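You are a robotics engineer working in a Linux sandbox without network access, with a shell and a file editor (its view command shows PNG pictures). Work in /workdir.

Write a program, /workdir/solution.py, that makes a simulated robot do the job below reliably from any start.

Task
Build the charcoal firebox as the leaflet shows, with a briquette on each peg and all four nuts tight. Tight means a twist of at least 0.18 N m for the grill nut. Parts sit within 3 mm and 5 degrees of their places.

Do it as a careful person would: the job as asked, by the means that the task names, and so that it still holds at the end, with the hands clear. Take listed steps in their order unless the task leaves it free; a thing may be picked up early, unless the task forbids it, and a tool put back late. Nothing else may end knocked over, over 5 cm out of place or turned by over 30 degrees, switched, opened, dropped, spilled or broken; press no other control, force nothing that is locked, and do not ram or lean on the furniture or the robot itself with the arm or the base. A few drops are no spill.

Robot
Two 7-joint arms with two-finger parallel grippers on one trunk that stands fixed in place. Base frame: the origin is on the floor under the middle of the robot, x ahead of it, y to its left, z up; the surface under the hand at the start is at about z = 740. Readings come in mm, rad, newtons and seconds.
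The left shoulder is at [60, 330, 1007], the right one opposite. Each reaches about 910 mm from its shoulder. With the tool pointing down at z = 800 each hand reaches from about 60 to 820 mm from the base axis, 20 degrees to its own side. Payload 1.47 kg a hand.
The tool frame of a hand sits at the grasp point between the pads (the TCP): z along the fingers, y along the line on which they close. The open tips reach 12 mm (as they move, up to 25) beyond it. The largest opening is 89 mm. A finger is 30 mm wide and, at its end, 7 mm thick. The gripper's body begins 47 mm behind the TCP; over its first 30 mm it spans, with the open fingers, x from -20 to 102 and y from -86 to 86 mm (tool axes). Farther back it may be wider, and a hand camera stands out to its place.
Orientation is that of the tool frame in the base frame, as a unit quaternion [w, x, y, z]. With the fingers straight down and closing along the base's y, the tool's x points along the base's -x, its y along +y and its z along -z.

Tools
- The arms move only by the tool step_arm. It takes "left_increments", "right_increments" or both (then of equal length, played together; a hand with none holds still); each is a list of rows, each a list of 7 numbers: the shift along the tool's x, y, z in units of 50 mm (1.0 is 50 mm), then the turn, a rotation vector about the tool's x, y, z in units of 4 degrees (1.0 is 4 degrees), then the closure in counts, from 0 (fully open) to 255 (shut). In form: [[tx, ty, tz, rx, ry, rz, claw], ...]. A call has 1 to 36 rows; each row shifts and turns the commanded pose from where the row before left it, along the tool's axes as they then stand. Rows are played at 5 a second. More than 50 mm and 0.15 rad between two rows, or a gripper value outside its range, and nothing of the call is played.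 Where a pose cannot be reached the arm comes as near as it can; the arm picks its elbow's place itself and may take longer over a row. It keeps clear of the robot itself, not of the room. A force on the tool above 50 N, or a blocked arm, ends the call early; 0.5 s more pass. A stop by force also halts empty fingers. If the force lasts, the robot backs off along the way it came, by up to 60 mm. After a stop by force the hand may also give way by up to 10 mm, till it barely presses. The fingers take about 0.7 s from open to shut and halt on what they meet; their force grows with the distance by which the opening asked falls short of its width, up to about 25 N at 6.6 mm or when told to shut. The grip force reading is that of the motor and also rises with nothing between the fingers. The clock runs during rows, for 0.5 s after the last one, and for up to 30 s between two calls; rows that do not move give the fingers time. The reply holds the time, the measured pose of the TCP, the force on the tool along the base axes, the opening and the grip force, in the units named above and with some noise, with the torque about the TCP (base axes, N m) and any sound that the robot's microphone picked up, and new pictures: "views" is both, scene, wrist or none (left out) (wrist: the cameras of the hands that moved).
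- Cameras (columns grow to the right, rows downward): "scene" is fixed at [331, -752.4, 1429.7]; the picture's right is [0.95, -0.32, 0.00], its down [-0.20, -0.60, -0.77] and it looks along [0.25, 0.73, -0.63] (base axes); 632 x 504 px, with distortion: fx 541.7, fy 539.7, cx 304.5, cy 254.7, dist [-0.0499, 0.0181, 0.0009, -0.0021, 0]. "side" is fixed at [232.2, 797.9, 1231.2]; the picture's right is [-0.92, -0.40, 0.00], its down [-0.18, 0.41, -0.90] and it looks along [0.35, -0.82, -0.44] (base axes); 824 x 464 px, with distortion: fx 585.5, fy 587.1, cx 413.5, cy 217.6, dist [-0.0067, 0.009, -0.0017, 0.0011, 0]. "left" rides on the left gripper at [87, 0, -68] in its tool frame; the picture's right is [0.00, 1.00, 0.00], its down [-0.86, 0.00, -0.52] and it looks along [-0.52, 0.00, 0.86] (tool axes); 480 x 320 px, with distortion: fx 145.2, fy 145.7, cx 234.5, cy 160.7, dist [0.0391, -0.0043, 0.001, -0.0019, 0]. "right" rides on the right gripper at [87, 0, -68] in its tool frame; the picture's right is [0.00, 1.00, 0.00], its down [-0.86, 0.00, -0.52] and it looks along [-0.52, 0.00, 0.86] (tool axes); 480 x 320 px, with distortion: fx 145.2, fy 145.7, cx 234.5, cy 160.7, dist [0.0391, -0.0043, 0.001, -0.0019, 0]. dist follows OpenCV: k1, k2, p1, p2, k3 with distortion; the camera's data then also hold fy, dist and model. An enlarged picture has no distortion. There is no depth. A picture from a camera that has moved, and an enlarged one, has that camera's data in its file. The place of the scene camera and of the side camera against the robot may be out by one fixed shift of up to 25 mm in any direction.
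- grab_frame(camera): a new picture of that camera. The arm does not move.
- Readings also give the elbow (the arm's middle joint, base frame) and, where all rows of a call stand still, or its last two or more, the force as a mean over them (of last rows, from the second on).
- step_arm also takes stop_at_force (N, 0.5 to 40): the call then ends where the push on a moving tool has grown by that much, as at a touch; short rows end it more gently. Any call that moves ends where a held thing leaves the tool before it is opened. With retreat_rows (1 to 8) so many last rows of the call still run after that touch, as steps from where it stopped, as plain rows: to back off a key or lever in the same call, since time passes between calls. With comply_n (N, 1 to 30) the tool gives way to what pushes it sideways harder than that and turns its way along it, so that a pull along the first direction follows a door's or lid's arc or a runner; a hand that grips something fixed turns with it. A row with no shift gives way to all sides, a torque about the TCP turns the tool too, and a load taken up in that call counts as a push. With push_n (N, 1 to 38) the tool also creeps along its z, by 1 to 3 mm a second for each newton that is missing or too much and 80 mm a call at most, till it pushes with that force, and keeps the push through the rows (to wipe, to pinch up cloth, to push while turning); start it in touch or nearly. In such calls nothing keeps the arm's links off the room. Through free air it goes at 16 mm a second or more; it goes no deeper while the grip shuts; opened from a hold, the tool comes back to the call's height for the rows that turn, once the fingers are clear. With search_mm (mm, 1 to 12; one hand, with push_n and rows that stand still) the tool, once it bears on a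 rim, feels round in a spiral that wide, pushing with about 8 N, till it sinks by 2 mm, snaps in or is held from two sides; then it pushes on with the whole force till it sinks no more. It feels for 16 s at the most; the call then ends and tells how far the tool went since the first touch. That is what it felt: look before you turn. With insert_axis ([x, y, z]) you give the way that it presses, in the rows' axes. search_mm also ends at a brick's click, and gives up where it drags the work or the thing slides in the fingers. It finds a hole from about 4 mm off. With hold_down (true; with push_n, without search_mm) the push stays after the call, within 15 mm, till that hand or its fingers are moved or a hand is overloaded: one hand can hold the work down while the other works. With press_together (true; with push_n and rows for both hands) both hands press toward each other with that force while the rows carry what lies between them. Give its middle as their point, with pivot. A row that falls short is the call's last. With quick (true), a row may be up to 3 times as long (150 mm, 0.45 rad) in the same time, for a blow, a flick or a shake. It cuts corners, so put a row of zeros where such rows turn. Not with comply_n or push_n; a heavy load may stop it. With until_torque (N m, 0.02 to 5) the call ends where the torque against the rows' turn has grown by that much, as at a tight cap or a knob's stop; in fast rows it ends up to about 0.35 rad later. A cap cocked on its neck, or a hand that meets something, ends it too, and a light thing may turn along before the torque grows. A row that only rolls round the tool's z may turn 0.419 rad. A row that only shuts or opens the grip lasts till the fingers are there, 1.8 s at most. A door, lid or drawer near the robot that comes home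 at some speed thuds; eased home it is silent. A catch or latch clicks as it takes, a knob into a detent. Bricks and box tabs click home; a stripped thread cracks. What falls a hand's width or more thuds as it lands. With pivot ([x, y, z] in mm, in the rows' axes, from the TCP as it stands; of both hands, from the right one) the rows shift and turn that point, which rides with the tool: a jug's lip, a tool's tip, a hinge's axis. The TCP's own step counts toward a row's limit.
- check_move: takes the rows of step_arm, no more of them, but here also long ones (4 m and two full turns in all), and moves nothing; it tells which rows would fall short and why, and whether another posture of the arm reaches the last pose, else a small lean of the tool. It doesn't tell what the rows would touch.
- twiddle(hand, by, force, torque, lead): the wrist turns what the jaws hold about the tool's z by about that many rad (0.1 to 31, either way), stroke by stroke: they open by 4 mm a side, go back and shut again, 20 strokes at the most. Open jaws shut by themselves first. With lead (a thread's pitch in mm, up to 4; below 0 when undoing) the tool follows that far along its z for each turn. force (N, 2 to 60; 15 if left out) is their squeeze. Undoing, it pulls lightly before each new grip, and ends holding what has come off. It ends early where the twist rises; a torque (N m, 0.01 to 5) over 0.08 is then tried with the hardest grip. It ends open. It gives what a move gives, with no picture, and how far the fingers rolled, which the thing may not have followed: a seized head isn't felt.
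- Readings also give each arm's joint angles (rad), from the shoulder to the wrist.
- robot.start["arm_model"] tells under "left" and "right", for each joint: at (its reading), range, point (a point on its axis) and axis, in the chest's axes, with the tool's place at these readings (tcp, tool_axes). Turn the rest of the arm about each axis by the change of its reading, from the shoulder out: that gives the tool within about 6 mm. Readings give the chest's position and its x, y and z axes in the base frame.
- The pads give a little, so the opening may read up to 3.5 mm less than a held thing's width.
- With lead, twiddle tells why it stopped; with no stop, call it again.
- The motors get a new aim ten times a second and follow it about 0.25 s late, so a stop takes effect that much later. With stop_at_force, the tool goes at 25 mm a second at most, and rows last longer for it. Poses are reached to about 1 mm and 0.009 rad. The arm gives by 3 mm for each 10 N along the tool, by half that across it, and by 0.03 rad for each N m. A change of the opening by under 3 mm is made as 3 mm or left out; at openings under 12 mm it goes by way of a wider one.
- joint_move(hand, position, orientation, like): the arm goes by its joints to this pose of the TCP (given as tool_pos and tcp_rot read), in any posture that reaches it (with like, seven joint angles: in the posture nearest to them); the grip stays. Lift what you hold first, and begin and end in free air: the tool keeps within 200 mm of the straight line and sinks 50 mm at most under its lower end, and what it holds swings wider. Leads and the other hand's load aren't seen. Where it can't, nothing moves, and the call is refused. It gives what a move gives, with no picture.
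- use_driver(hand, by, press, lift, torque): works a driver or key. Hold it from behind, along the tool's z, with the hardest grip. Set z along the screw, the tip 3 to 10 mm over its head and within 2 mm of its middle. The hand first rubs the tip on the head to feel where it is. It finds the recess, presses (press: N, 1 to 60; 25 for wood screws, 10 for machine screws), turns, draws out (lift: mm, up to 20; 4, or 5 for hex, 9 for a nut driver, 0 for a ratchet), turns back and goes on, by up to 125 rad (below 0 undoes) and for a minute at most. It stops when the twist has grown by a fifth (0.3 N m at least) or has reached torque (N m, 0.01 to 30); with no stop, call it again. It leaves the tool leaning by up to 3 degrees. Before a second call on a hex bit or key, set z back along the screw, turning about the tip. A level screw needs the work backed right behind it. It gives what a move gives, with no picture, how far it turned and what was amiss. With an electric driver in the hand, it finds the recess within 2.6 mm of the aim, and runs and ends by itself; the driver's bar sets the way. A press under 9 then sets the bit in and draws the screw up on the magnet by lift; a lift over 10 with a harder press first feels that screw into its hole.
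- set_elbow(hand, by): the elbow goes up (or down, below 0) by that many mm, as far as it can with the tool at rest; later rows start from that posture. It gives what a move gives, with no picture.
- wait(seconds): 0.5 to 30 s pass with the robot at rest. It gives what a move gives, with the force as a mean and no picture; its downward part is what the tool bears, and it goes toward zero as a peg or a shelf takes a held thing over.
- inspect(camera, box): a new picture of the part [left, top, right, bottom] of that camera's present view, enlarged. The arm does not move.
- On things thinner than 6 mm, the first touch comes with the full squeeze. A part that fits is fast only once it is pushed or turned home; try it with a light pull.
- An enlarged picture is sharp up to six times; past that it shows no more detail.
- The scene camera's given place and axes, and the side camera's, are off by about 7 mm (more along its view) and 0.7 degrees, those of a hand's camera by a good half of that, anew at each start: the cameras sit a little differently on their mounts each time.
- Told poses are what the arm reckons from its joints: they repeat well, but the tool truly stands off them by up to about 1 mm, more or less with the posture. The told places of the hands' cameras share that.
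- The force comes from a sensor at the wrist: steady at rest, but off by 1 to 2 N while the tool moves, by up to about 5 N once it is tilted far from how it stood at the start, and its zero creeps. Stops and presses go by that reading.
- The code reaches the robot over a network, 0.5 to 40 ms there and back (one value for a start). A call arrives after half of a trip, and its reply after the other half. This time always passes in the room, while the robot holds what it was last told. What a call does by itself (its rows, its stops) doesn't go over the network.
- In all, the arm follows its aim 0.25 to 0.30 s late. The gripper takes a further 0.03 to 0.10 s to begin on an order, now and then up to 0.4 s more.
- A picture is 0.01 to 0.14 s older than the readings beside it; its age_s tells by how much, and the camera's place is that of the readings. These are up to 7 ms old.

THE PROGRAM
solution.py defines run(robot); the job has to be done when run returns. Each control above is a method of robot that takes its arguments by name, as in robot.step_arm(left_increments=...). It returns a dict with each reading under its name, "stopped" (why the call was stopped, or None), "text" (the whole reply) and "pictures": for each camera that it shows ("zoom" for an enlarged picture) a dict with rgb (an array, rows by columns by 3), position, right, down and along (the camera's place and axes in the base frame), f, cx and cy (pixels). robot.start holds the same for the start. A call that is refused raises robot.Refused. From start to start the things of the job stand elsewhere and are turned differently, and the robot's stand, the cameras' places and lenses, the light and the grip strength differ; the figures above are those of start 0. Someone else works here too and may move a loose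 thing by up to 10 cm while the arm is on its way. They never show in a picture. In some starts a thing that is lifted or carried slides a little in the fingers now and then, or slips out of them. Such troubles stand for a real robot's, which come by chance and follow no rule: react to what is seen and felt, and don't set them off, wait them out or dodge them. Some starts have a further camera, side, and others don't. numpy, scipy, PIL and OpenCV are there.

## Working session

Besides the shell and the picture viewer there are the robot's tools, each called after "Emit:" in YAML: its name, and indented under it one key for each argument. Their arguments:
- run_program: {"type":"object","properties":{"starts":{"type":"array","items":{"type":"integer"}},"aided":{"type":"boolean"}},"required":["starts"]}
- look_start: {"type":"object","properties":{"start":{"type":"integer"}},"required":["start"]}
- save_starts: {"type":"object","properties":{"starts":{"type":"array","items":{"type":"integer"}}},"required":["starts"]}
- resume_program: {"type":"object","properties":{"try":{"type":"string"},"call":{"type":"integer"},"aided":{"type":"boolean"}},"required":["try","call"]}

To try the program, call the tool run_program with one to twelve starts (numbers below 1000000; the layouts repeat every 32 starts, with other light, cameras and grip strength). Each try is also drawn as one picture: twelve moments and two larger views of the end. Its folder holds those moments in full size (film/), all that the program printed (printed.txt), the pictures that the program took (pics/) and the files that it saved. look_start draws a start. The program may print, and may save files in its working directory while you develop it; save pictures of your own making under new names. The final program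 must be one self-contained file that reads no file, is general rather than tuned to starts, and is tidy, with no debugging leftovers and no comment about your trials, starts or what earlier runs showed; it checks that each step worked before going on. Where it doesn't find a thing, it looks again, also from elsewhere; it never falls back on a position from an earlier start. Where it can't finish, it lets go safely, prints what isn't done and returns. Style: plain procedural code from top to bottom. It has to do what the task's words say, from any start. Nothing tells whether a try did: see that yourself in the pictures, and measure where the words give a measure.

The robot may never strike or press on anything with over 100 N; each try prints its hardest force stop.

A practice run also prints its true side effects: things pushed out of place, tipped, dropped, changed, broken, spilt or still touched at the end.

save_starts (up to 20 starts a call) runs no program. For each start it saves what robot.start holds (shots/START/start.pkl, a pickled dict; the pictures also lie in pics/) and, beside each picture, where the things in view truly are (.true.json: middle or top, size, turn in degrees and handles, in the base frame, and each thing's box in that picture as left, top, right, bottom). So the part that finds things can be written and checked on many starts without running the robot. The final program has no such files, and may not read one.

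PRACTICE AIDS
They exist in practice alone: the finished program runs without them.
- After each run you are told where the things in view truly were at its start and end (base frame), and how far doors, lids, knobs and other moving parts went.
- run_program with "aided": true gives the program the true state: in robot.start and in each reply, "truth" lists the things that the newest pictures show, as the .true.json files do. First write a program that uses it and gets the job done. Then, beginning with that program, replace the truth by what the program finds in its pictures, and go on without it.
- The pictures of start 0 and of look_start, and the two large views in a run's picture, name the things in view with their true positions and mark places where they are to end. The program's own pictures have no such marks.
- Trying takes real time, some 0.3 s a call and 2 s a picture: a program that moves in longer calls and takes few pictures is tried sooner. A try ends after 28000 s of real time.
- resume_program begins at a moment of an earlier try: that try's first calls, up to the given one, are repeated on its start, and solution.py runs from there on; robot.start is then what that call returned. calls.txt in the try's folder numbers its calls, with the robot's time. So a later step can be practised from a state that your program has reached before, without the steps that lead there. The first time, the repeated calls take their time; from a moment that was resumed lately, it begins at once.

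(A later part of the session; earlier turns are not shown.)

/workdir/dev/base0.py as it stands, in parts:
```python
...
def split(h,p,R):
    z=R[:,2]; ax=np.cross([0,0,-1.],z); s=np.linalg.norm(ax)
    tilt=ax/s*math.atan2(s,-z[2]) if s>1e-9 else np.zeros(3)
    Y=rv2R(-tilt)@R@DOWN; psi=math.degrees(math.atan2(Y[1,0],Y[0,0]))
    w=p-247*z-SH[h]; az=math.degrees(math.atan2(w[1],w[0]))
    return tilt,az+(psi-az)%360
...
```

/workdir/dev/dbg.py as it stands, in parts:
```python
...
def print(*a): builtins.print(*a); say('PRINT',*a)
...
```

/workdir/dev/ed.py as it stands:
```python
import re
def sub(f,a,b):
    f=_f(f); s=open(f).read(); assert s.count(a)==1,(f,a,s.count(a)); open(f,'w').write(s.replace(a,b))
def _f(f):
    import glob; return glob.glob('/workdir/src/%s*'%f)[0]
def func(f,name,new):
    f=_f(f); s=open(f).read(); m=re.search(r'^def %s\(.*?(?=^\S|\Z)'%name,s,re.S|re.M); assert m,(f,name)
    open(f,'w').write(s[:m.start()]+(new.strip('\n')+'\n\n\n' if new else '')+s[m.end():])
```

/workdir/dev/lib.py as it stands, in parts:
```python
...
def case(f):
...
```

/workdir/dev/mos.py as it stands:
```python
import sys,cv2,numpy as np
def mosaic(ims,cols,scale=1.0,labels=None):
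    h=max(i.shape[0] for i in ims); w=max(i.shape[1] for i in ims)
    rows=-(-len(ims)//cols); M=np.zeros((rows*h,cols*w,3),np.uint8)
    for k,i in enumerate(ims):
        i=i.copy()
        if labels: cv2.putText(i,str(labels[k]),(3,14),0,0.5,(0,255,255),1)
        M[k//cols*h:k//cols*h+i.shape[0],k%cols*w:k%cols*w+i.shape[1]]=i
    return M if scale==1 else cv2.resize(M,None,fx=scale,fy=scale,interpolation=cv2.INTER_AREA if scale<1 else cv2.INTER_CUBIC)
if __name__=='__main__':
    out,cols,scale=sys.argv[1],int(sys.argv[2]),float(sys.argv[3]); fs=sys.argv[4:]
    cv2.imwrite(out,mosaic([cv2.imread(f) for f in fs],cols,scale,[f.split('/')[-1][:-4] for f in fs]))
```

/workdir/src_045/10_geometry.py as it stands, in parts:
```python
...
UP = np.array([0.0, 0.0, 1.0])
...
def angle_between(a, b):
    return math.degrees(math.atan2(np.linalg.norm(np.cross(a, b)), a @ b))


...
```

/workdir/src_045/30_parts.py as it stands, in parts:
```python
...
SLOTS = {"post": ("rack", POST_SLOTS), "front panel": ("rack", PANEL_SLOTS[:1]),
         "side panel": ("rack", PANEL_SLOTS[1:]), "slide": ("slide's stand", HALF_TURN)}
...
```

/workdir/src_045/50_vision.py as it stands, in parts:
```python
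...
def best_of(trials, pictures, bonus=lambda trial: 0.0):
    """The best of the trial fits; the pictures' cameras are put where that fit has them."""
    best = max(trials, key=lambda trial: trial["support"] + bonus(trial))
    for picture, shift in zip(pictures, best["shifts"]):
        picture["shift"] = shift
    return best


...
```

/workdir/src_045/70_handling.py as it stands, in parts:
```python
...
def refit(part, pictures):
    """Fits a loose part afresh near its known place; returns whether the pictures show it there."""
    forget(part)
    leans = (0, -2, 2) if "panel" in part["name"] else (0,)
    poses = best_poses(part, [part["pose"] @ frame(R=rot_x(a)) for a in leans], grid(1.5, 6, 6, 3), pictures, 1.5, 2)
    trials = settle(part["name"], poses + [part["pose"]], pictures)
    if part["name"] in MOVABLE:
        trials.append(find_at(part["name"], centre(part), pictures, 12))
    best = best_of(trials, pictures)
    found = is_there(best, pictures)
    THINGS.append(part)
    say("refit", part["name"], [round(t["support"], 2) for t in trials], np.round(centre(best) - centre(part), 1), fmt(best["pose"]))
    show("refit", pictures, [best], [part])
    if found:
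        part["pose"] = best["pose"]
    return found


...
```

```bash
cd /workdir && cat src/80_building.py
```

```text
# ---------------------------------------------------------------- putting parts in

# How far above its seat each part first meets what guides it, and what that is.
ENTRY = {"ash pan": 4, "grate": 7, "briquette": 26, "post": 14, "side panel": 90, "front panel": 90, "slide": 42,
         "grill": 16, "nut": 11.6 - THREAD}
GUIDES = {"grate": "ash pan", "briquette": "grate", "side panel": "post", "front panel": "post",
          "slide": "front panel", "grill": "post", "nut": "post"}
PLATES = ("side panel", "front panel", "slide")
PITCH, TIGHT = 1.0, 0.2
ASIDE = [frame((x, y, 0)) for x, y in ((0, 0), (1.2, 0), (-1.2, 0), (0, 1.2), (0, -1.2))]
ASIDE_OF_PLATES = [frame((0, y, 0), rot_z(a)) for y, a in
                   ((0, 0), (0.6, 0), (-0.6, 0), (0, 0.9), (0, -0.9), (1.2, 0), (-1.2, 0), (1.9, 0), (-1.9, 0))]


def find_firebox_again(hand):
    """Looks from above for the firebox, first around its old place and then all over the table."""
    park(OTHER[hand])
    spot = centre(hearth())[:2]
    pictures = [p for aside in ((-110, 30), (10, -30)) for p in look_down({hand: spot + aside})]
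    keep("firebox", pictures)
    if not find_firebox(pictures) and not any(find_firebox(survey(*manner)) for manner in SURVEYS):
        raise Trouble("the hearth is not to be found")


def find_base_again(hand, base):
    """Lifts the held part away and looks from above for what it is to go into."""
    back_off(hand, HOVER)
    if base is hearth():
        find_firebox_again(OTHER[hand])
    else:
        park(hand)
        rack = named("rack")[0]
        find_again_with_load(rack, look_down({"left": centre(rack)[:2] - (60, 0)}))


def guides_of(name, place):
    reach = {"nut": 10, "side panel": 70, "front panel": 70}.get(name, 100)
    return [part for part in built()
            if part["name"] == GUIDES.get(name) and np.linalg.norm((part["place"] - place)[:2, 3]) < reach]


def guided(pose, guides):
    """The pose, shifted and turned as far as its guides stand off their places."""
    if not guides:
        return pose
    due, found = [], []
    for part in guides:
        top = part["corners"][part["corners"][:, 2] > part["corners"][:, 2].max() - 45]
        due.append(apply(nearest_alike(part, hearth()["pose"] @ part["place"]), top)[:, :2] @ (1, 1j))
        found.append(apply(part["pose"], top)[:, :2] @ (1, 1j))
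    due, found = np.concatenate(due), np.concatenate(found)
    R = rot_z(np.angle(np.vdot(due - due.mean(), found - found.mean()), deg=True))
    return frame(vec(found.mean().real, found.mean().imag, 0) - R @ vec(due.mean().real, due.mean().imag, 0), R) @ pose


def watch(hand, seat, rise):
    """Sets the other hand's camera where it sees this hand's part go in, from its own side."""
    other, part = OTHER[hand], HELD[hand]
    side, T = 1 if other == "left" else -1, seat @ inverse(part["grip"])
    azimuth = side * np.clip(120 + wrap(side * heading(T[:3, 1]) - 120, 180), 75, 140)
    target = apply(seat, part["middle"])
    target[2] = apply(seat, part["corners"])[:, 2].min() + rise - 8
    working = [hand_as_thing(shifted(T, height * UP), part["width"], 10.0) for height in (0, rise, rise + 80)]
    pose = viewpoint(other, target, direction(azimuth, 55), 330, avoid=working, seen_through=built() + [part])
    travel({other: parking(other) if pose is None else pose}, exactly=False)


def locate(base, parts, pictures, hand, least=0.36):
    """Measures the base, these parts on it and what the hand holds, all against each other.

    Returns whether the pictures show the base near where it was.
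    """
    held, astray = [HELD[hand]] if hand in HELD else [], trust(hand, pictures)
    before = base["pose"] = frame(base["pose"][:3, 3], rot_z(heading(base["pose"][:, 0])))
    whole = firebox() if base is hearth() else dict(base, members=[base])
    turned = [before @ frame(R=rot_z(a)) for a in (-1.5, 0, 1.5)]
    poses = best_poses(whole, turned, grid(0.8, 6, 6, 0), pictures, 0.8, keep=2, most=300)
    if refine(whole, doubt((1.5, 1.5, 0.5), (0.1, 0.1, 0.5)), poses, pictures, astray) < least:
        say("base lost", whole["support"]); show("lost", pictures, [whole])
        return False
    base["pose"], seen = whole["pose"], whole["support"]
    follow_hearth()
    for picture in pictures:
        picture.update(told=shifted(picture["told"], picture["shift"]), shift=np.zeros(3))
    near = np.minimum(astray, 0.3)
    for part in parts:
        refine(part, doubt((1, 1, 0.5), 1), best_poses(part, [part["pose"]], grid(0.7, 4, 4, 0), pictures, 0.7),
               pictures, near)
    for part in held:
        refine(part, in_fingers(hand), swayed(hand, pictures, 4, 1, grid(0.7, 3, 1, 3), 0.7), pictures, near)
    whole = firebox(parts) if base is hearth() else whole
    fit([whole] + parts + held, [doubt((0.7, 0.7, 0.4), (0.1, 0.1, 0.3))] + [doubt((1, 1, 0.5), 1)] * len(parts)
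        + [in_fingers(hand)] * len(held), pictures, (2, 1.5, 1, 1), astray)
    base["pose"] = whole["pose"]
    for part in parts:
        part["sits"] = inverse(base["pose"]) @ part["pose"]
    follow_hearth()
    for part in held:
        part["grip"] = inverse(tool(hand)) @ part["pose"]
    say("build", np.round(gap(before, base["pose"]), 2), round(seen, 2), [round(support(p, pictures), 2) for p in parts + held],
        np.round(pictures[-1]["shift"], 1), [np.round((p["sits"] - p["place"])[:3, 3], 1) for p in parts if "place" in p])
    show("build", pictures, [whole] + parts + held)
    return True


def check_room(hand, seat):
    """Makes sure that the hand, as it now holds the part, can bring it to this seat."""
    part = HELD[hand]
    T = seat @ inverse(part["grip"])
    room = clearance(T, gripper(part["width"]), surroundings(without(THINGS, part)))
    say("room", round(room, 1), round(spare_reach(hand, T)))
    if not can_reach(hand, T, 0.0) or room < -0.5:
        raise Trouble(f"the {part['name']} sits badly in the fingers")


def line_up(hand, goal):
    """Holds the part over its place and measures both by the cameras of both hands.

    Returns the poses in which the part enters its guides and in which it is seated.
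    """
    part, base, rise = HELD[hand], goal["base"], goal["rise"]
    guides = guides_of(part["name"], goal["place"]) if base is hearth() else []
    stand_off = frame((0, -8 if part["name"] == "slide" else 0, 0))
    for least in (0.42, 0.37, 0.32):
        seat = base["pose"] @ goal["place"]
        check_room(hand, seat)
        make_room(hand, seat[:3, 3])
        come_down(hand, shifted(seat, rise * UP) @ stand_off @ inverse(part["grip"]))
        watch(hand, seat, rise)
        mouth = apply(seat, part["middle"])
        mouth[2] = corners(part)[:, 2].min() - APPROACH
        pictures = [photo_of(h, np.r_[corners(part), mouth + grid(45, 45, 45, 0)]) for h in (hand, OTHER[hand])]
        check_grip(hand, pictures)
        if locate(base, guides, pictures, hand, least if base is hearth() else 0.3):
            seat = base["pose"] @ goal["place"]
            check_room(hand, seat)
            hover = shifted(seat, rise * UP) @ stand_off
            if max(gap(part["pose"], hover)) > 2.5:
                feel(hand, hover @ inverse(part["grip"]), 5.0, 7)
            entry = shifted(guided(seat, guides), (rise - APPROACH) * UP)
            return entry, guided(seat, guides) if part["name"] in ("slide", "grill", "nut") else seat
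        find_base_again(hand, base)
    raise Trouble(f"the {base['name']} is not to be seen under the {part['name']}")


def lower(hand, entry, seat):
    """Lowers the held part, trying a little to each side where it meets a rim; returns whether it is seated."""
    part = HELD[hand]
    height = apply(entry, part["corners"])[:, 2]
    leading = apply(part["grip"], part["corners"][height < height.min() + 3])
    depth = entry[2, 3] - seat[2, 3]
    for aside in ASIDE_OF_PLATES if part["name"] in PLATES else ASIDE:
        above = shifted(entry @ aside, 3 * UP)
        if not adjust(hand, above @ inverse(part["grip"]), leading) and part["pose"][2, 3] > above[2, 3] + 3:
            return False
        lined_up = inverse(above) @ tool(hand)
        met = feel(hand, shifted(above, -(3 + min(7, depth + 2)) * UP) @ lined_up, 1.2, 5)
        say("peck", aside[:2, 3], round(heading(aside[:, 0]), 1), round(part["pose"][2, 3] - entry[2, 3], 1))
        if part["pose"][2, 3] < entry[2, 3] - min(2.5, depth / 2):
            break
        back_off(hand, above[2, 3] - part["pose"][2, 3])
    else:
        return False
    if not met and depth > 12:
        met = feel(hand, shifted(seat, 4 * UP) @ lined_up, 4.0, 6)
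    if not met and depth > 5:
        feel(hand, shifted(seat, -2 * UP) @ lined_up, 1.0, 6)
    say("short", round(part["pose"][2, 3] - seat[2, 3], 1))
    return part["pose"][2, 3] < seat[2, 3] + 2


def check_seat(hand, part, base, place, pictures):
    """Measures a part that lies near its place; on the hearth it counts as built in only if it sits right."""
    if not locate(base, [part], pictures, hand) or not is_there(part, pictures):
        return False
    distance, angle = misfit(part, base["pose"] @ place)
    say("seat", part["name"], round(support(part, pictures), 2), round(distance, 1), round(angle, 1))
    if distance > 2.7 or angle > (10 if part["name"] == "nut" else 4.5):
        return False
    if base is hearth():
        part.update(place=place, sits=inverse(base["pose"]) @ part["pose"])
    return True


def put_in(hand, goal):
    """Lowers the held part into its place, lets go, and looks how it sits."""
    part = HELD[hand]
    for attempt in range(3):
        if attempt == 2:
            find_base_again(hand, goal["base"])
        entry, seat = line_up(hand, goal)
        if lower(hand, entry, seat):
            let_go(hand)
            part["pose"] = seat
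            check_seat(hand, part, goal["base"], goal["place"], [photo_of(h, corners(part), 30) for h in (hand, OTHER[hand])])
            return
        feel(hand, shifted(tool(hand), max(8.0, entry[2, 3] + 10 - part["pose"][2, 3]) * UP), 4.0, 15)
    raise Trouble(f"the {part['name']} would not go in")


def set_down(hand, goal):
    part = HELD[hand]
    make_room(hand, goal["pose"][:3, 3])
    come_down(hand, shifted(goal["pose"], goal["rise"] * UP) @ inverse(part["grip"]))
    glance(hand)
    T = goal["pose"] @ inverse(part["grip"])
    if adjust(hand, shifted(T, 15 * UP), within=1.5) and not feel(hand, shifted(T, 6 * UP), 4.0, 5):
        feel(hand, shifted(T, -1.5 * UP), 1.0, 3)
    let_go(hand)


def deliver(hand, goal):
    if goal["base"] is AIR:
        put_back(hand)
    elif goal["base"] is TABLE_TOP:
        set_down(hand, goal)
    else:
        put_in(hand, goal)


def put_back(hand):
    """Frees the hand of a part that it cannot put in as it holds it."""
    part = HELD[hand]
    glance(hand)
    grip, around = inverse(part["grip"]), surroundings(without(THINGS, part))
    as_held = options_at(part, TABLE_TOP, resting(part["name"], part["pose"][:3, :3], free_spot(part), TABLE), 30, 200)
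    seats = [option for name, place in STEPS[len(built()):][:1] if name == part["name"]
             for option in options_at(part, hearth(), place, ENTRY[name] + APPROACH, 60)]
    options = ways_back(part) + (seats if part["name"] in RESCUES else as_held)
    goal = roomiest(ranked(hand, grip, options), grip, part["width"], [3.0], around)[1]
    if goal is None and part["name"] in RESCUES:
        hand, goal = OTHER[hand], hand_over(hand, options)
    deliver(hand, goal or as_held[0])


def lay_down(hand):
    """Lowers the part, as it is held, on a bare spot nearby till something bears it, and lets go."""
    part = HELD[hand]
    aside = (free_spot(part, near=centre(part)[:2]) - centre(part)) * (1, 1, 0)
    play({hand: route(hand, shifted(tool(hand), aside)) or [tool(hand)]})
    feel(hand, shifted(tool(hand), (TABLE - corners(part)[:, 2].min()) * UP), 4.0, 4)
    let_go(hand)


def screw_down(hand):
    """Turns the nut between the open fingers till it is tight; returns whether the twist was reached."""
    for lead in (PITCH, PITCH, PITCH, 0.0):
        reply = command("twiddle", hand=hand, by=14.0, lead=lead, torque=TIGHT, force=60.0 if lead == 0 else 15.0)
        say("twiddle", reply["stopped"], reply["text"].split("chest axes")[1].split("\n", 1)[1].replace("\n", " / "))
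        if "torque" in (reply["stopped"] or ""):
            reply = command("twiddle", hand=hand, by=1.2, torque=1.3 * TIGHT, force=60.0)
            say("twiddle", reply["stopped"], reply["text"].split("chest axes")[1].split("\n", 1)[1].replace("\n", " / "))
            return True
    return False


def side_views(hand, part):
    """Pictures of a part on the hearth from two sides."""
    toward_arm = heading(LINK[hand] - centre(part))
    slant = 50 if part["name"] == "nut" else 35
    return views_of(hand, part, [direction(toward_arm + a, slant) for a in (-45, 45)], 180 + 1.5 * part["radius"])


def tighten(nut):
    """Screws down a nut that is set on its stud, and looks whether it went all the way."""
    home = shifted(nut["place"], -THREAD * UP)
    way = grips(25.5, ACROSS, (0, 0, 9), (0,), (5.5,))[0]
    upright = options_at(nut, hearth(), shifted(home, (nut["sits"] - home)[:3, 3]), HOVER)
    choices = [(cost + np.linalg.norm(tool(hand)[:3, 3] - centre(nut)) / 20, hand, option["pose"])
               for hand in HANDS for cost, option in ranked(hand, way["holding"], upright)]
    if not choices:
        raise Trouble("no hand gets at the nut")
    _, hand, nut["pose"] = min(choices, key=lambda choice: choice[0])
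    park(OTHER[hand])
    set_opening(hand, 36)
    reach_for(hand, nut, way)
    twisted = screw_down(hand)
    back_off(hand, HOVER)
    pictures = side_views(hand, nut)
    refine(nut, doubt(1.0, 0.2), best_poses(nut, [hearth()["pose"] @ home], grid(0.8, 3, 3, 8), pictures, 0.8), pictures)
    nut["sits"] = inverse(hearth()["pose"]) @ nut["pose"]
    locate(hearth(), [nut], pictures, hand)
    say("nut", twisted, round(nut["support"], 2), np.round((nut["sits"] - home)[:3, 3], 1))
    if not twisted or abs(nut["sits"][2, 3] - home[2, 3]) > 2.7:
        raise Trouble("a nut is not tight yet")
    nut["tight"] = True
```

```bash
cd /workdir && cat src/85_survey.py; cat dev/dbg.py
```

```text
# ---------------------------------------------------------------- the job

STATIONS = [((470, 470), (480, -90)), ((730, 450), (740, -100)), ((730, 180), (760, -370)), ((470, 180), (480, -370))]
SURVEYS = [(vec(0, 0), 1140.0), (vec(-70, 60), 1100.0), (vec(-30, -70), 1170.0)]
HANDY = 525.0   # with the hearth so far ahead, a hand that points straight down reaches all of it
HOOK_OPENING, HOOK_GAP = 60.0, 7.0


def survey(aside, height):
    """Pictures of the whole table."""
    return [picture for spots in STATIONS for picture in look_down(dict(zip(HANDS, aside + spots)), height)]


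def calibrate(overview):
    """Finds how the cameras sit on the hands, from the hearth seen at three turns of each wrist."""
    base, pictures = hearth(), []
    base["pose"] = facing_robot(base)
    for hand, side in zip(HANDS, (1, -1)):
        for azimuth, slant, yaw in ((90, 28, 90), (180, 10, 180), (180, 35, 270)):
            pictures += views_of(hand, base, [direction(azimuth * side, slant)], 300, frame(R=downward(yaw * side)))
    fit([base], [ON_LEVEL], pictures, (16, 12, 8, 6, 4, 2.5, 1.5, 1), mounts=True)
    fit([base], [ON_LEVEL], pictures + overview, (3, 2, 1.5, 1, 1), mounts=True)
    say("calibrate", [round(support(base, [p]), 2) for p in pictures], fmt(base["pose"]), [fmt(m) for m in MOUNT.values()])
    return pictures


def take_stock(aside, height):
    """Looks the table over and finds what stands on it."""
    THINGS.clear()
    MOUNT.update({hand: frame() for hand in HANDS})
    overview = survey(aside, height)
    find_table(overview)
    find_clutter(overview)
    if not find("hearth", overview, at_once=1):
        raise Trouble("the hearth is not to be seen")
    close_ups = calibrate(overview)
    if min(support(hearth(), [picture]) for picture in close_ups) < 0.3:
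        raise Trouble("the close pictures of the hearth do not agree")
    find_rack(overview)
    for name in ("post", "front panel", "side panel"):
        find_in_slots(name, overview, 0.3)
    find_board(overview)
    if not named("rack") or not named("grill"):
        raise Trouble("the rack and the grill are not both to be seen")
    fixed = named("hearth") + named("rack") + named("board")
    fit(fixed, [ON_LEVEL] * len(fixed), close_ups + overview, (3, 2, 1.5, 1, 1), mounts=True)
    for name in MOVABLE:
        find_parts(name, overview)


def look_everywhere(name, last_seen=()):
    """Looks the whole table over again, from one set of places after another, till a loose part of this kind shows."""
    for manner in SURVEYS:
        pictures = survey(*manner)
        say("look everywhere", name); keep("everywhere", pictures, name, last_seen)
        find_firebox(pictures)
        for board in named("rack") + named("board"):
            find_again_with_load(board, pictures)
        for part in loose(*MOVABLE):
            views = best_pictures(centre(part), pictures)
            if views and not refit(part, views):
                forget(part)
        for other in {name, *MOVABLE}:
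            find_parts(other, pictures, last_seen if other == name else ())
        if loose(name):
            return


def find_again(part):
    """Looks for a part around the spot where it was last, and then all over the table."""
    name, spot = part["name"], centre(part)
    hand = "left" if spot[1] > 40 else "right"
    make_room(hand, spot)
    pictures = [p for aside in ((-70, 50), (-10, -50), (50, 40)) for p in look_down({hand: spot[:2] + aside}, 1070.0)]
    say("look around", name, spot); keep("around", pictures, name, [spot])
    for board in named("rack") + named("board"):
        if np.linalg.norm(centre(board) - spot) < board["radius"]:
            find_again_with_load(board, pictures)
    if not find_parts(name, pictures, [spot]):
        look_everywhere(name, [spot])


def rise():
    """Lifts the hands straight up out of their work."""
    for hand in HANDS:
        if clearance(tool(hand), riding(hand), surroundings(without(THINGS, HELD.get(hand)))) < 15:
            feel(hand, within_reach(hand, shifted(tool(hand), HOVER * UP)), 5.0, 18)


def attempt(step, *arguments):
    """Does a step; after trouble it frees the hands and finds what was lost. Returns whether the step went well."""
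    lost = []
    for mishaps in range(6):
        try:
            if not mishaps:
                step(*arguments)
                return True
            rise()
            for hand in list(HELD):
                (put_back if mishaps < 4 else lay_down)(hand)
            while lost:
                find_again(lost.pop())
            return False
        except Lost as loss:
            print(f"Looking again, as {loss.args[0]}.")
            forget(loss.args[1])
            lost.append(loss.args[1])
        except Trouble as trouble:
            print(f"Trying again, as {trouble}.")
    return False


def move(part, goals):
    """One pick and place that brings the part to one of the goals, or to a stop on the way there."""
    plan = next_move(part, goals)
    hand = plan["hand"] if plan else "left" if centre(part)[1] > 0 else "right"
    pictures = examine(hand, part, plan["start"] @ plan["way"]["taking"] if plan else None)
    plan = next_move(part, goals, [hand])
    if not plan:
        raise Trouble(f"no hand gets at the {part['name']}")
    say("plan", part["name"], plan["hand"], round(plan["cost"], 1), plan["opening"], fmt(plan["start"] @ plan["way"]["taking"] @ frame(R=DOWN)), plan["goal"]["base"]["name"], fmt(plan["goal"].get("pose", part["pose"]) @ plan["way"]["holding"] @ frame(R=DOWN)))
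    try:
        take(part, plan, pictures)
        deliver(plan["hand"], plan["goal"])
    except Trouble as trouble:
        if not isinstance(trouble, Lost):
            SETBACKS.append((plan["hand"], plan["way"]))
        raise


def standing_in(zone, parts):
    return [part for part in parts if distances(apply(part["pose"], part["cloud"]), zone["solids"]).min() < 0]


def zone_around(points, margin):
    """The space over these points and so far around them."""
    rim = cv2.convexHull((points[:, None, :2] + polygon(margin, 8)).reshape(-1, 2).astype(np.float32))[:, 0]
    return {"pose": frame(), **kind(prism(rim.astype(float), TABLE - 10, TABLE + 100, ""), spacing=50.0)}


def clear_away(zone, names):
    """Sets a loose part of these kinds that lies in the zone down elsewhere; returns whether there was one."""
    blocking = standing_in(zone, loose(*names))
    for part in blocking[:1]:
        move(part, [o for _, options in stopovers(part, [zone]) for o in options if o["base"] is TABLE_TOP])
    return bool(blocking)


def free_pull():
    """The longest useful shift of the hearth toward the robot that leaves the boards and the cloth alone, or None."""
    outline, fixed = corners(hearth()), named("rack") + named("board") + named("cloth")
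    for pull, aside in itertools.product(np.arange(centre(hearth())[0] - HANDY, 40, -10), (0, 12, -12, 24, -24)):
        shift = vec(-pull, aside, 0)
        if not standing_in(zone_around(np.r_[outline + 0.1 * shift, outline + shift], 5.0), fixed):
            return shift
    return None


def best_hook(shift):
    """The hand, and its pose on the hearth, to pull the hearth by its far edge with both fingers; or None."""
    base, touch, choices = hearth(), vec(-16, 0, tip_reach(HOOK_OPENING) - 18), []
    around = surroundings(without(THINGS, base))
    for hand, lean, aside in itertools.product(HANDS, range(0, 41, 8), (0, -12, 12)):
        R = rot_x(lean) @ downward(-90)
        hook = frame(vec(aside, 75 + HOOK_GAP, 26) - R @ touch, R)
        T = base["pose"] @ hook
        room = min(clearance(shifted(T, height * UP), gripper(HOOK_OPENING), around) for height in (0, HOVER))
        cost = strain(hand, T, HOVER + 20) + strain(hand, shifted(T, shift), HOVER) + abs(aside) / 4 + 2 * max(0.0, 7 - room)
        say("hook", hand, lean, aside, round(room, 1), round(cost, 1)) if not aside else None
        if room > 1 and cost < math.inf:
            choices.append((cost, hand, hook))
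    return min(choices, key=lambda choice: choice[0])[1:] if choices else None


def draw_hearth_near():
    """Slides a hearth that stands too far off toward the robot; returns whether there was anything to do."""
    base, shift = hearth(), free_pull()
    choice = None if shift is None else best_hook(shift)
    if choice is None:
        return False
    if clear_away(zone_around(np.r_[corners(base), corners(base) + shift], 20.0), MOVABLE):
        return True
    hand, hook = choice
    make_room(hand, centre(base), centre(base) + shift)
    set_opening(hand, HOOK_OPENING)
    come_down(hand, shifted(base["pose"] @ hook, HOVER * UP))
    if locate(base, [], [photo_of(hand, corners(base))], hand, 0.42):
        start, behind = base["pose"] @ hook, HOOK_GAP * base["pose"][:3, 1]
        if not feel(hand, start, 3.0, 6):
            feel(hand, shifted(start, shift - behind), 5.0, 25)
            say("drawn", force(hand), shift, (tool(hand) - start)[:3, 3])
            feel(hand, shifted(tool(hand), behind), 3.0, 10)
            base["pose"] = shifted(base["pose"], (tool(hand) - start)[:3, 3] * (1, 1, 0))
            follow_hearth()
        back_off(hand, HOVER)
    find_firebox_again(hand)
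    return True


def part_at(name, place):
    """The part that is built in at this place, or None."""
    return next((part for part in built() if part["name"] == name
                 and np.allclose(*[apply(T, part["middle"]) for T in (part["place"], place)])), None)


def steps_left():
    parts = [part_at(name, place) for name, place in STEPS]
    return [step for step, part in zip(STEPS, parts) if not part or part["name"] == "nut" and "tight" not in part]


def advance(name, place):
    """Does the next thing that this step needs."""
    if part_at(name, place):
        tighten(part_at(name, place))
        return
    for part in loose(name):
        if misfit(part, hearth()["pose"] @ place)[0] < 10:
            hand = "left" if centre(part)[1] > 0 else "right"
            if not check_seat(hand, part, hearth(), place, side_views(hand, part)):
                move(part, options_at(part, hearth(), place, ENTRY[name] + APPROACH))
            return
    if not loose(name):
        look_everywhere(name)
        return
    if name == "slide" and any(clear_away(zone_around(corners(stand), 18.0), ("briquette", "nut"))
                               for stand in named("slide's stand")):
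        return
    parts = sorted(loose(name), key=lambda part: centre(part)[0])
    goals = options_at(parts[0], hearth(), place, ENTRY[name] + APPROACH)
    move(next((part for part in parts if next_move(part, goals)), parts[0]), goals)


def do_step(name, place):
    """Works at one step of the leaflet, afresh after each mishap; returns whether it got done."""
    SETBACKS.clear()
    for _ in range(6):
        if free_pull() is not None:
            attempt(draw_hearth_near)
    for tries in range(1, 16):
        attempt(advance, name, place)
        if not steps_left() or steps_left()[0][1] is not place:
            return True
        if tries % 5 == 0:
            attempt(look_everywhere, name)
    return False


def run(robot):
    chest = vec(*robot.start["chest position"])
    LINK.update(robot=robot, left=chest + (60, 330, 0), right=chest + (60, -330, 0), lenses=robot.start["pictures"])
    READING.update(robot.start)
    CLAW.update(left=0.0, right=0.0)
    if any(attempt(take_stock, *manner) for manner in SURVEYS):
        while steps_left() and do_step(*steps_left()[0]):
            pass
    for hand in HANDS:
        attempt(park, hand)
    if steps_left():
        print(f"Not done: {', '.join(name for name, _ in steps_left())}.")
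    else:
        print("The firebox is built and its four nuts are tight.")




import pickle, time, traceback, builtins
np.set_printoptions(precision=2,suppress=True,linewidth=200,legacy='1.25')
COUNT=[0]
_command=command
def command(name,**a):
    COUNT[0]+=1
    r=_command(name,**a)
    if r.get('stopped') and 'as much as was asked' not in r['stopped'] and 'twist' not in r['stopped']: say('STOPPED',name,r['stopped'][:200])
    extra=[l for l in r.get('text','').split('\n') if l and not l.startswith(('t:','left_','right_','chest','stopped','fingers rolled','strokes','left joints allow','right joints allow','stops so far'))] if name!='inspect' else []
    if extra: say('TEXT',' / '.join(extra)[:260])
    return r
def say(*a):
    with open('log.txt','a') as f: builtins.print('%4d %6.1f'%(COUNT[0],READING.get('t',0)),*a,file=f)
def print(*a): builtins.print(*a); say('PRINT',*a)
def fmt(T): return '%s tilt %.1f yaw %.1f'%(np.round(T[:3,3],1),angle_between(T[:3,2],UP),heading((turn(-swing(UP,T[:3,2]))@T[:3,:3])[:,0]))
def show(tag,pictures,parts,skip=()):
    ims=[]; keep=list(THINGS); THINGS[:]=without(THINGS,*skip)
    for p in pictures:
        im=(255*(p['rgb'][...,::-1]/255.)**.6).astype(np.uint8).copy()
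        for part in parts:
            e=visible_edges(part,p,blockers_of(part,p,parts))
            for u in project(p,apply(part['pose'],e[:,:3])):
                cv2.circle(im,tuple(np.round(u*16).astype(int)),9,(0,255,0) if part['colour']=='red' else (0,0,255),-1,cv2.LINE_AA,4)
        ims.append(im)
    THINGS[:]=keep
    cv2.imwrite('v%04d_%s.jpg'%(COUNT[0],tag),np.hstack(ims),[1,88])
_IDS={id(v):(n,k) for n,m in KINDS.items() for k,v in m.items() if k in ('edges','solids','corners','cloud','shape','alike') and type(v) is not tuple or k=='shape'}
class _P(pickle.Pickler):
    def persistent_id(self,o): return _IDS.get(id(o))
class _U(pickle.Unpickler):
    def persistent_load(self,i): return KINDS[i[0]][i[1]]
def slim(o):
    if isinstance(o,dict) and 'rgb' in o: return {k:v for k,v in o.items() if k not in ('soft','maps','colours')}
    if isinstance(o,(list,tuple)): return type(o)(slim(v) for v in o)
    if isinstance(o,dict) and "pose" not in o: return {k:slim(v) for k,v in o.items()}
    return o
def save(path,a=()):
    _P(open(path,'wb')).dump(dict(args=slim(a),THINGS=THINGS,HELD=HELD,MOUNT=MOUNT,READING=READING,WOOD=WOOD,CLAW=CLAW,ON_TABLE=ON_TABLE,count=COUNT[0],lenses={h:{q:LINK['lenses'][h][q] for q in ('f','cx','cy')} for h in HANDS}))
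def dump(tag): save('state_%04d.pkl'%COUNT[0]); say('STATE',tag)
def keep(tag,*a): save('case_%04d_%s.pkl'%(COUNT[0],tag),a)
def restore(path):
    D=_U(open(path,'rb')).load()
    for t in D['THINGS']:
        if t['name'] in KINDS: t.update(KINDS[t['name']])
    THINGS[:]=D['THINGS']; MOUNT.update(D['MOUNT']); CLAW.update(D['CLAW']); HELD.update(D['HELD']); WOOD.update(D['WOOD']); ON_TABLE[:]=D['ON_TABLE']; COUNT[0]=D['count']
    LINK['lenses']=D.get('lenses',{h:{'f':145.2,'cx':234.5,'cy':160.7} for h in HANDS})
def recorded(f):
    def g(*a,**k):
        keep(f.__name__,*a); return f(*a,**k)
    return g
for _n in ('locate','check_grip','refit','find_table','calibrate'): globals()[_n]=recorded(globals()[_n])
_take_stock,_do_step,_run,_advance,_draw=take_stock,do_step,run,advance,draw_hearth_near
class Enough(Exception): pass
def take_stock(*a):
    if RESUME: restore(RESUME)
    else:
        _take_stock(*a); dump('stock'); say('THINGS',[(t['name'],np.round(centre(t)).astype(int).tolist()) for t in THINGS])
def do_step(name,place):
    if len(STEPS)-len(steps_left())>=LAST: raise Enough()
    say('STEP',len(STEPS)-len(steps_left()),name)
    return _do_step(name,place)
def advance(name,place):
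    dump('advance '+name); return _advance(name,place)
def draw_hearth_near():
    dump('draw'); return _draw()
import glob
def run(robot):
    robot.start.setdefault('pictures',{})
    try: _run(robot)
    except Enough: pass
    except Exception:
        say(traceback.format_exc()); keep('crash'); builtins.print(traceback.format_exc()[-300:])
```

```bash
cd /workdir && cat dev/lib.py | head -60; cat dev/lg.sh; grep -n "refit side\|last look\|PRINT\|STEP" runs/045_start135/log.txt | sed -n 20,75p | cut -c1-220
```

```text
import sys,glob,pickle,json,time
sys.path.insert(0,'/workdir/dev')
from mos import mosaic
for _f in sorted(glob.glob("/workdir/src/*.py")): exec(compile(open(_f).read(),_f,'exec'))
np.set_printoptions(precision=2,suppress=True,linewidth=170)
def bright(rgb,g=0.6): return (255*(rgb[...,::-1]/255.)**g).astype(np.uint8)
def overlay(picture,parts,scale=1.0,label=None):
    im=cv2.resize(bright(picture['rgb']),None,fx=scale,fy=scale,interpolation=cv2.INTER_CUBIC)
    for part in parts:
        if not len(part['edges']): continue
        e=visible_edges(part,picture,blockers_of(part,picture,parts))
        for u in project(picture,apply(part['pose'],e[:,:3])):
            cv2.circle(im,tuple(np.round(((u+.5)*scale-.5)*16).astype(int)),9,(0,255,0) if part['colour']=='red' else (0,0,255),-1,cv2.LINE_AA,4)
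    if label: cv2.putText(im,label,(3,14),0,0.45,(0,255,255),1)
    return im
SHOWN=[]
def say(*a): print(*a)
def show(ims,cols=3,out='/workdir/pics/a.png',skip=()):
    if isinstance(ims,str):
        keep=list(THINGS); THINGS[:]=without(THINGS,*skip); SHOWN.extend(overlay(p,out,label=ims) for p in cols); THINGS[:]=keep
    else: cv2.imwrite(out,mosaic(ims,cols))
def fmt(T): return '%s tilt %.1f yaw %.1f'%(np.round(T[:3,3],1),angle_between(T[:3,2],UP),heading((turn(-swing(UP,T[:3,2]))@T[:3,:3])[:,0]))
LINK.update(left=vec(60,330,1007),right=vec(60,-330,1007))
NAMES={'cast iron hearth':'hearth','corner post':'post','draft slide':'slide','fire grate':'grate','hex briquette':'briquette'}
def surveys(): return sorted(glob.glob('/workdir/runs/009_*/survey.pkl')+glob.glob('/workdir/runs/010_*/survey.pkl'))
def load(f):
    D=pickle.load(open(f,'rb')); THINGS.clear()
    for h in HANDS: MOUNT[h]=frame()
    for p in D['survey']+D['cal']: developed(p)
    D['truth']=list({(t['name'],tuple(t['centre'])):dict(t,name=NAMES.get(t['name'],t['name'])) for t in D['truth']}.values())
    D['start']=f.split('start')[-1].split('/')[0]
    return D
def truthcal(D):
    H=[t for t in D['truth'] if t['name']=='hearth'][0]
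    h=thing('hearth',frame((*H['centre'][:2],740),rot_z(H['yaw'])))
    for p in D['cal']+D['survey']: p['shift']=np.zeros(3)
    fit([h],[doubt((30,30,.5),(.1,.1,10))],D['cal'],(16,12,8,6,4,2.5,1.5,1,1),mounts=True)
    return h,H
def ortho(pics,z=748,step=2.0,box=(230,1000,-620,760)):
    x,y=np.meshgrid(np.arange(box[1],box[0],-step),np.arange(box[3],box[2],-step),indexing='ij')
    P=np.stack([x,y,np.full_like(x,z)],-1); best=np.full(x.shape,1e9); out=np.zeros(x.shape+(3,),np.uint8)
    for p in pics:
        uv=project(p,P).astype(np.float32); d=np.linalg.norm(P[...,:2]-camera(p)[:2,3],axis=2); ok=inside(p,uv)&(d<best)
        out[ok]=cv2.remap(bright(p['rgb']),uv,None,cv2.INTER_LINEAR)[ok]; best[ok]=d[ok]
    return out
class _U(pickle.Unpickler):
    def persistent_load(self,i): return KINDS[i[0]][i[1]]
def keep(*a): pass
def case(f):
    D=_U(open(glob.glob(f if f[0] in './' else '/workdir/runs/'+f)[0],'rb')).load(); ON_TABLE[:]=D.get('ON_TABLE',True); THINGS[:]=D['THINGS']; HELD.clear(); HELD.update(D['HELD']); MOUNT.update(D['MOUNT']); READING.clear(); READING.update(D['READING']); WOOD.update(D['WOOD']); CLAW.update(D['CLAW']); LINK['lenses']=D['lenses']
    for t in THINGS:
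        if t['name'] in KINDS: t.update(KINDS[t['name']])
    for a in D['args']:
        if isinstance(a,list):
            for p in a:
                if isinstance(p,dict) and 'rgb' in p: developed(p)
    return D['args']
#!/bin/sh
# lg.sh RUN_START [from] [to] [exclude]  (RUN_START like 030_start97 or 030*97)
grep -v "adjust\|feel .* None\|refine\|STATE\|THINGS${4:+\\|$4}" /workdir/runs/$1*/log.txt | awk -v a=${2:-0} -v b=${3:-99999} '!($1+0>0) || ($1>=a && $1<=b)' | sed 's/stopped in row.*tool got/STOP/; s/array//g; s/np.float64//g; s/  */ /g' | cut -c1-${W:-190} | head -${N:-60}
588: 413  612.4 STEP 9 post
597: 422  626.1 last look 0.56 [0.5 0.1]
633: 446  660.5 STEP 10 side panel
636: 450  666.9 refit side panel [0.52, 0.44, 0.51, 0.48, 0.51, 0.48] [0.9 0.5 2.6] [726.6 257.4 750.6] tilt 4.9 yaw -89.9
640: 454  672.3 last look 0.32 [0.3 0.5]
641: 454  672.3 PRINT Looking again, as the side panel is not under the hand.
648: 464  685.1 refit side panel [0.52, 0.49, 0.45, 0.38, 0.52, 0.49] [-0.5  0.5 -0.9] [722.6 255.8 747.2] tilt 1.6 yaw -90.0
652: 468  690.7 last look 0.5 [1.7 0.2]
695: 495  733.5 STEP 11 side panel
698: 499  741.1 refit side panel [0.48, 0.47, 0.51, 0.4, 0.5, 0.5] [ 2.6 -6.7 -0.4] [776.4 248.5 747.6] tilt 5.6 yaw -90.0
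702: 503  746.3 last look 0.27 [0.6 0.1]
703: 503  746.3 PRINT Looking again, as the side panel is not under the hand.
711: 513  759.6 refit side panel [0.48, 0.47, 0.52, 0.33, 0.48, 0.48] [ 2.8 -4.8 -3.4] [776.9 252.2 744.9] tilt 5.6 yaw -89.5
715: 517  764.4 last look 0.31 [1.  0.3]
716: 517  764.4 PRINT Looking again, as the side panel is not under the hand.
724: 527  777.6 refit side panel [0.52, 0.39, 0.5, 0.48, 0.5, 0.49] [ 2.2 -5.  -1.2] [776.5 251.  747.1] tilt 5.5 yaw -89.9
728: 531  782.4 last look 0.3 [0.8 0.1]
729: 531  782.4 PRINT Looking again, as the side panel is not under the hand.
737: 541  797.2 refit side panel [0.5, 0.47, 0.51, 0.39, 0.5, 0.5] [ 2.5 -6.2 -1.2] [776.6 248.7 747. ] tilt 5.6 yaw -90.1
741: 545  802.0 last look 0.3 [1.1 0.1]
742: 545  802.0 PRINT Looking again, as the side panel is not under the hand.
750: 555  816.8 refit side panel [0.51, 0.5, 0.52, 0.37, 0.51, 0.51] [ 1.8 -0.2  3. ] [776.1 255.5 751.3] tilt 5.6 yaw -89.9
754: 559  821.8 last look 0.31 [1.1 0.2]
755: 559  821.8 PRINT Looking again, as the side panel is not under the hand.
785: 582  864.8 refit side panel [0.5, 0.5, 0.49, 0.44, 0.49, 0.49] [-1.3 -0.4  0.4] [770.2 255.6 748.3] tilt 1.7 yaw -90.0
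789: 586  870.1 last look 0.55 [1.2 0.2]
821: 606  903.4 STEP 12 side panel
824: 610  911.3 refit side panel [0.5, 0.5, 0.5, 0.41, 0.5, 0.5] [-0.9 -1.6  1.5] [818.5 254.7 749.2] tilt 1.8 yaw -90.1
828: 614  918.2 last look 0.47 [0.2 0.1]
866: 637  952.1 STEP 13 front panel
873: 645  965.2 last look 0.57 [1.6 0.3]
910: 669 1003.3 STEP 14 slide
917: 677 1031.2 last look 0.63 [1.  0.1]
945: 705 1083.6 last look 0.59 [0.1 0.1]
1158: 844 1255.4 last look 0.68 [0.6 0.1]
1198: 869 1288.3 STEP 15 grill
1205: 877 1301.2 last look 0.74 [0.9 0.1]
1252: 905 1340.8 STEP 16 nut
1263: 917 1367.6 last look 0.62 [0.4 0.2]
1307: 947 1409.3 last look 0.63 [0.5 0. ]
1324: 962 1597.3 STEP 17 nut
1331: 970 1609.5 last look 0.62 [0.3 0.5]
1380:1011 1684.2 last look 0.56 [0.3 0. ]
1395:1023 1866.9 STEP 18 nut
1402:1031 1881.1 last look 0.6 [1.1 0.5]
1439:1057 1923.2 last look 0.57 [0.9 0. ]
1454:1070 2126.6 STEP 19 nut
1461:1078 2140.8 last look 0.62 [0.3 0.1]
1500:1105 2179.9 last look 0.57 [0.9 0. ]
1518:1122 2375.0 PRINT The firebox is built and its four nuts are tight.
```

```bash
cd /workdir && python -c "
import cv2,numpy as np
a=[cv2.imread('runs/045_start135/'+f) for f in ('v0499_refit.jpg','v0503_last.jpg','v0582_refit.jpg','v0586_last.jpg')]
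print([x.shape for x in a])
r1=np.hstack(a[:2]); r2=np.hstack(a[2:])
cv2.imwrite('pics/a.png',np.vstack([r1,r2]))
"
```

```text
[(320, 960, 3), (320, 480, 3), (320, 960, 3), (320, 480, 3)]
```

View /workdir/pics/a.png

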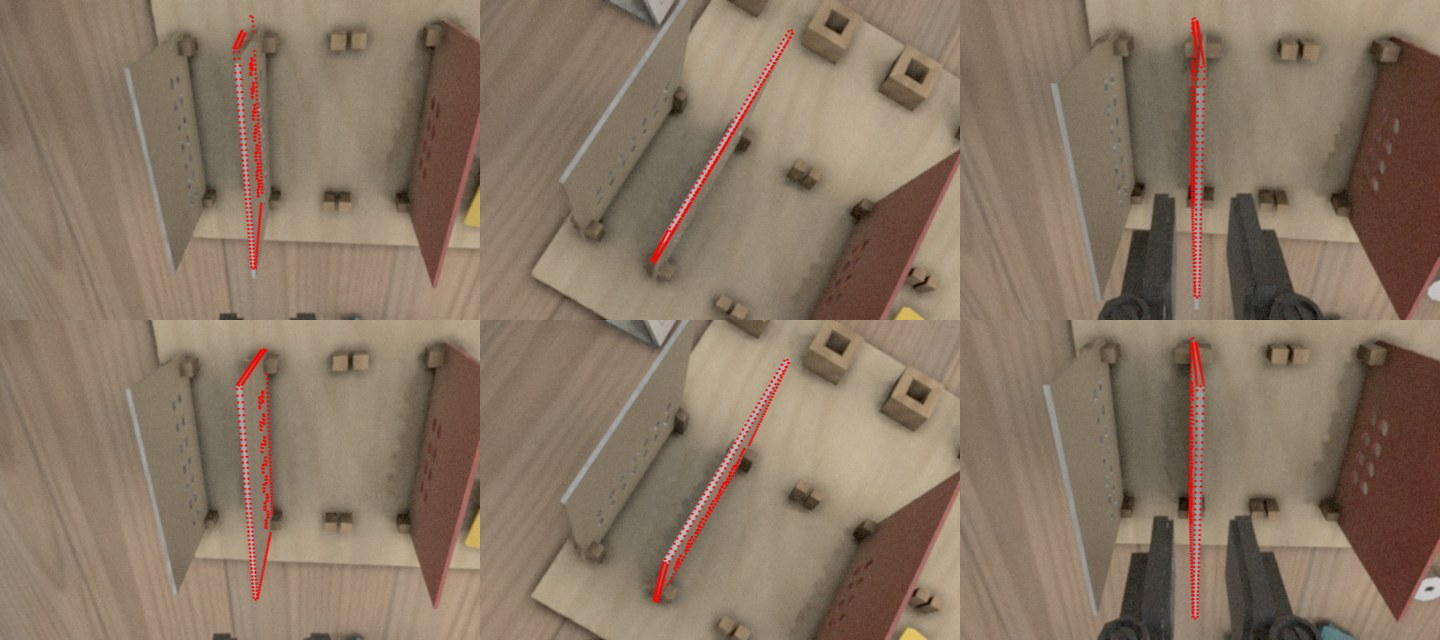

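```bash
cd /workdir && python - <<'E'
import sys; sys.path.insert(0,'dev')
from ed import *
sub('70','''    best = best_of(trials, pictures)
    found = is_there''','''    best = best_of(trials, pictures, lambda trial: 0.06 * (part["name"] in SLOTS and trial["pose"][2, 2] > 0.9986))
    found = is_there''')
E
cd dev && cat > t_refit.py <<'E'
from lib import *
import re, multiprocessing as mp
def say(*a): pass
import lib; lib.say=say
def one(f):
    part,pics=case(f)
    if part['name'] not in SLOTS: return None
    n=int(f.split('case_')[1][:4])
    old=[l for l in open(f.rsplit('/',1)[0]+'/log.txt') if l.startswith('%4d '%n) and 'refit' in l]
    p0=part['pose'].copy(); ok=refit(part,pics)
    t_old=float(re.search(r'tilt ([\d.]+)',old[0]).group(1)) if old else -1
    t=angle_between(part['pose'][:3,2],UP)
    return f.split('/')[-2],n,part['name'],ok,t_old,round(t,1),np.round(part['pose'][:3,3]-p0[:3,3],1)
fs=sorted(glob.glob('/workdir/runs/04[25]_*/case_*_refit.pkl'))
with mp.Pool(4) as P: R=[r for r in P.map(one,fs) if r]
print(len(R))
for r in R:
    if abs(r[4]-r[5])>0.3 or r[5]>2.5 or not r[3]: print(r)
E
nproc; time python t_refit.py 2>&1 | tail -50
```

```text
2
('042_start126', 480, 'slide', np.True_, 64.9, 64.9, array([-0.3, -0.3,  0.1]))
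('042_start127', 508, 'slide', np.True_, 64.9, 64.9, array([-0. , -0.6,  0.1]))
('042_start127', 531, 'slide', np.True_, 64.9, 64.9, array([-0.1, -0.4, -0.5]))
('042_start127', 698, 'slide', np.True_, 3.8, 3.8, array([1. , 0.2, 0.9]))
('042_start128', 817, 'slide', np.True_, 64.8, 64.8, array([-0. ,  0.5,  0.2]))
('042_start128', 853, 'slide', np.True_, 3.4, 3.4, array([-2.8, -0.2,  0.9]))
('042_start129', 527, 'slide', np.True_, 65.0, 65.0, array([-0. ,  0.7,  0.5]))
('042_start130', 475, 'side panel', np.True_, 90.0, 90.0, array([-0.3, -0.2,  0.7]))
('042_start130', 615, 'slide', np.True_, 77.3, 77.3, array([-0.2, -0.4, -0.1]))
('042_start130', 635, 'slide', np.True_, 77.3, 77.3, array([ 0.2, -0. , -0.7]))
('042_start130', 661, 'slide', np.True_, 64.8, 64.8, array([-0.1,  0.4,  0.1]))
('042_start130', 735, 'slide', np.True_, 3.7, 3.0, array([ 0.2, -0. , -0.1]))
('042_start131', 552, 'slide', np.True_, 64.9, 64.9, array([-0.6, -0. ,  0.8]))
('042_start131', 616, 'slide', np.True_, 77.1, 77.1, array([ 0.5, -0.2,  1.1]))
('045_start132', 523, 'slide', np.True_, 64.9, 64.9, array([-1.3,  0. ,  0.2]))
('045_start133', 553, 'slide', np.True_, 64.9, 64.9, array([-0.3,  0.1, -0.1]))
('045_start134', 587, 'slide', np.True_, 64.8, 64.8, array([-0.1, -1. ,  0.1]))
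('045_start134', 645, 'slide', np.True_, 3.9, 2.9, array([ 0.7, -0.2,  0.2]))
('045_start135', 450, 'side panel', np.True_, 4.9, 1.0, array([-2.1, -0.5, -3. ]))
('045_start135', 499, 'side panel', np.True_, 5.6, 1.8, array([-0.7, -0.7,  0.8]))
('045_start135', 513, 'side panel', np.True_, 5.6, 1.7, array([-0.6,  0. , -0.5]))
('045_start135', 527, 'side panel', np.True_, 5.5, 1.3, array([-1.2,  0.5, -3.5]))
('045_start135', 541, 'side panel', np.True_, 5.6, 1.8, array([-0.7, -0.5,  0.7]))
('045_start135', 555, 'side panel', np.True_, 5.6, 1.7, array([-0.9,  0.3, -0.5]))
('045_start135', 673, 'slide', np.True_, 89.7, 89.7, array([-3. ,  0.1, -1.3]))
('045_start135', 699, 'slide', np.True_, 64.8, 64.8, array([ 0.2, -0.1, -0. ]))
('045_start135', 840, 'slide', np.True_, 3.7, 3.7, array([0.8, 0.3, 0.4]))
('045_start136', 515, 'slide', np.True_, 65.0, 65.0, array([-0.5,  0.1, -0.1]))
('045_start136', 550, 'slide', np.True_, 3.7, 3.7, array([0.7, 0.3, 0.4]))
('045_start137', 497, 'slide', np.True_, 77.2, 77.2, array([ 0.1, -0.3, -0.7]))
('045_start137', 522, 'slide', np.True_, 64.9, 64.9, array([-0.3, -2.1,  3. ]))
('045_start137', 546, 'slide', np.True_, 64.9, 64.9, array([-0.4,  0.1,  0.5]))
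('045_start137', 580, 'slide', np.True_, 3.5, 3.5, array([ 0. ,  0.3, -0.3]))
('045_start138', 496, 'slide', np.True_, 77.1, 77.1, array([-0.1, -0.7, -0.2]))
('045_start138', 523, 'slide', np.True_, 64.9, 64.9, array([ 0.2,  0.2, -0.3]))
('045_start138', 556, 'slide', np.True_, 3.8, 2.9, array([0.4, 0. , 0.2]))
('045_start139', 400, 'side panel', np.True_, 4.1, 2.1, array([-0.9,  0.9,  0.1]))
('045_start139', 464, 'front panel', np.False_, 4.8, 2.0, array([0., 0., 0.]))
('045_start139', 477, 'front panel', np.True_, 3.4, 3.4, array([-0.8, -0.2,  0.6]))
('045_start139', 510, 'slide', np.True_, 64.9, 64.9, array([-0.1,  0.1,  0.1]))
('045_start139', 603, 'slide', np.True_, 3.4, 3.4, array([2.1, 0.1, 1. ]))
('045_start140', 546, 'front panel', np.False_, 0.5, 1.9, array([0., 0., 0.]))
('045_start140', 556, 'front panel', np.True_, 3.1, 3.1, array([-0.5, -0.6,  0.2]))
('045_start140', 585, 'slide', np.True_, 64.7, 64.7, array([-0.4, -0.4,  0.1]))
('045_start140', 651, 'slide', np.True_, 64.8, 64.8, array([20.2,  1.8, -0.6]))
('045_start140', 686, 'slide', np.True_, 3.6, 3.6, array([0.8, 0. , 0. ]))
('045_start141', 571, 'slide', np.True_, 90.0, 90.0, array([-0.2, -0.3, -0.2]))
('045_start141', 609, 'slide', np.True_, 3.0, 3.0, array([ 0.5, -0.3,  0.3]))
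('045_start143', 520, 'slide', np.True_, 64.8, 64.8, array([-1.6, -0.5,  0.7]))
('045_start143', 586, 'slide', np.True_, 3.5, 3.5, array([0.9, 0.5, 0.8]))
real	1m22.623s
user	2m38.941s
sys	0m2.199s
```

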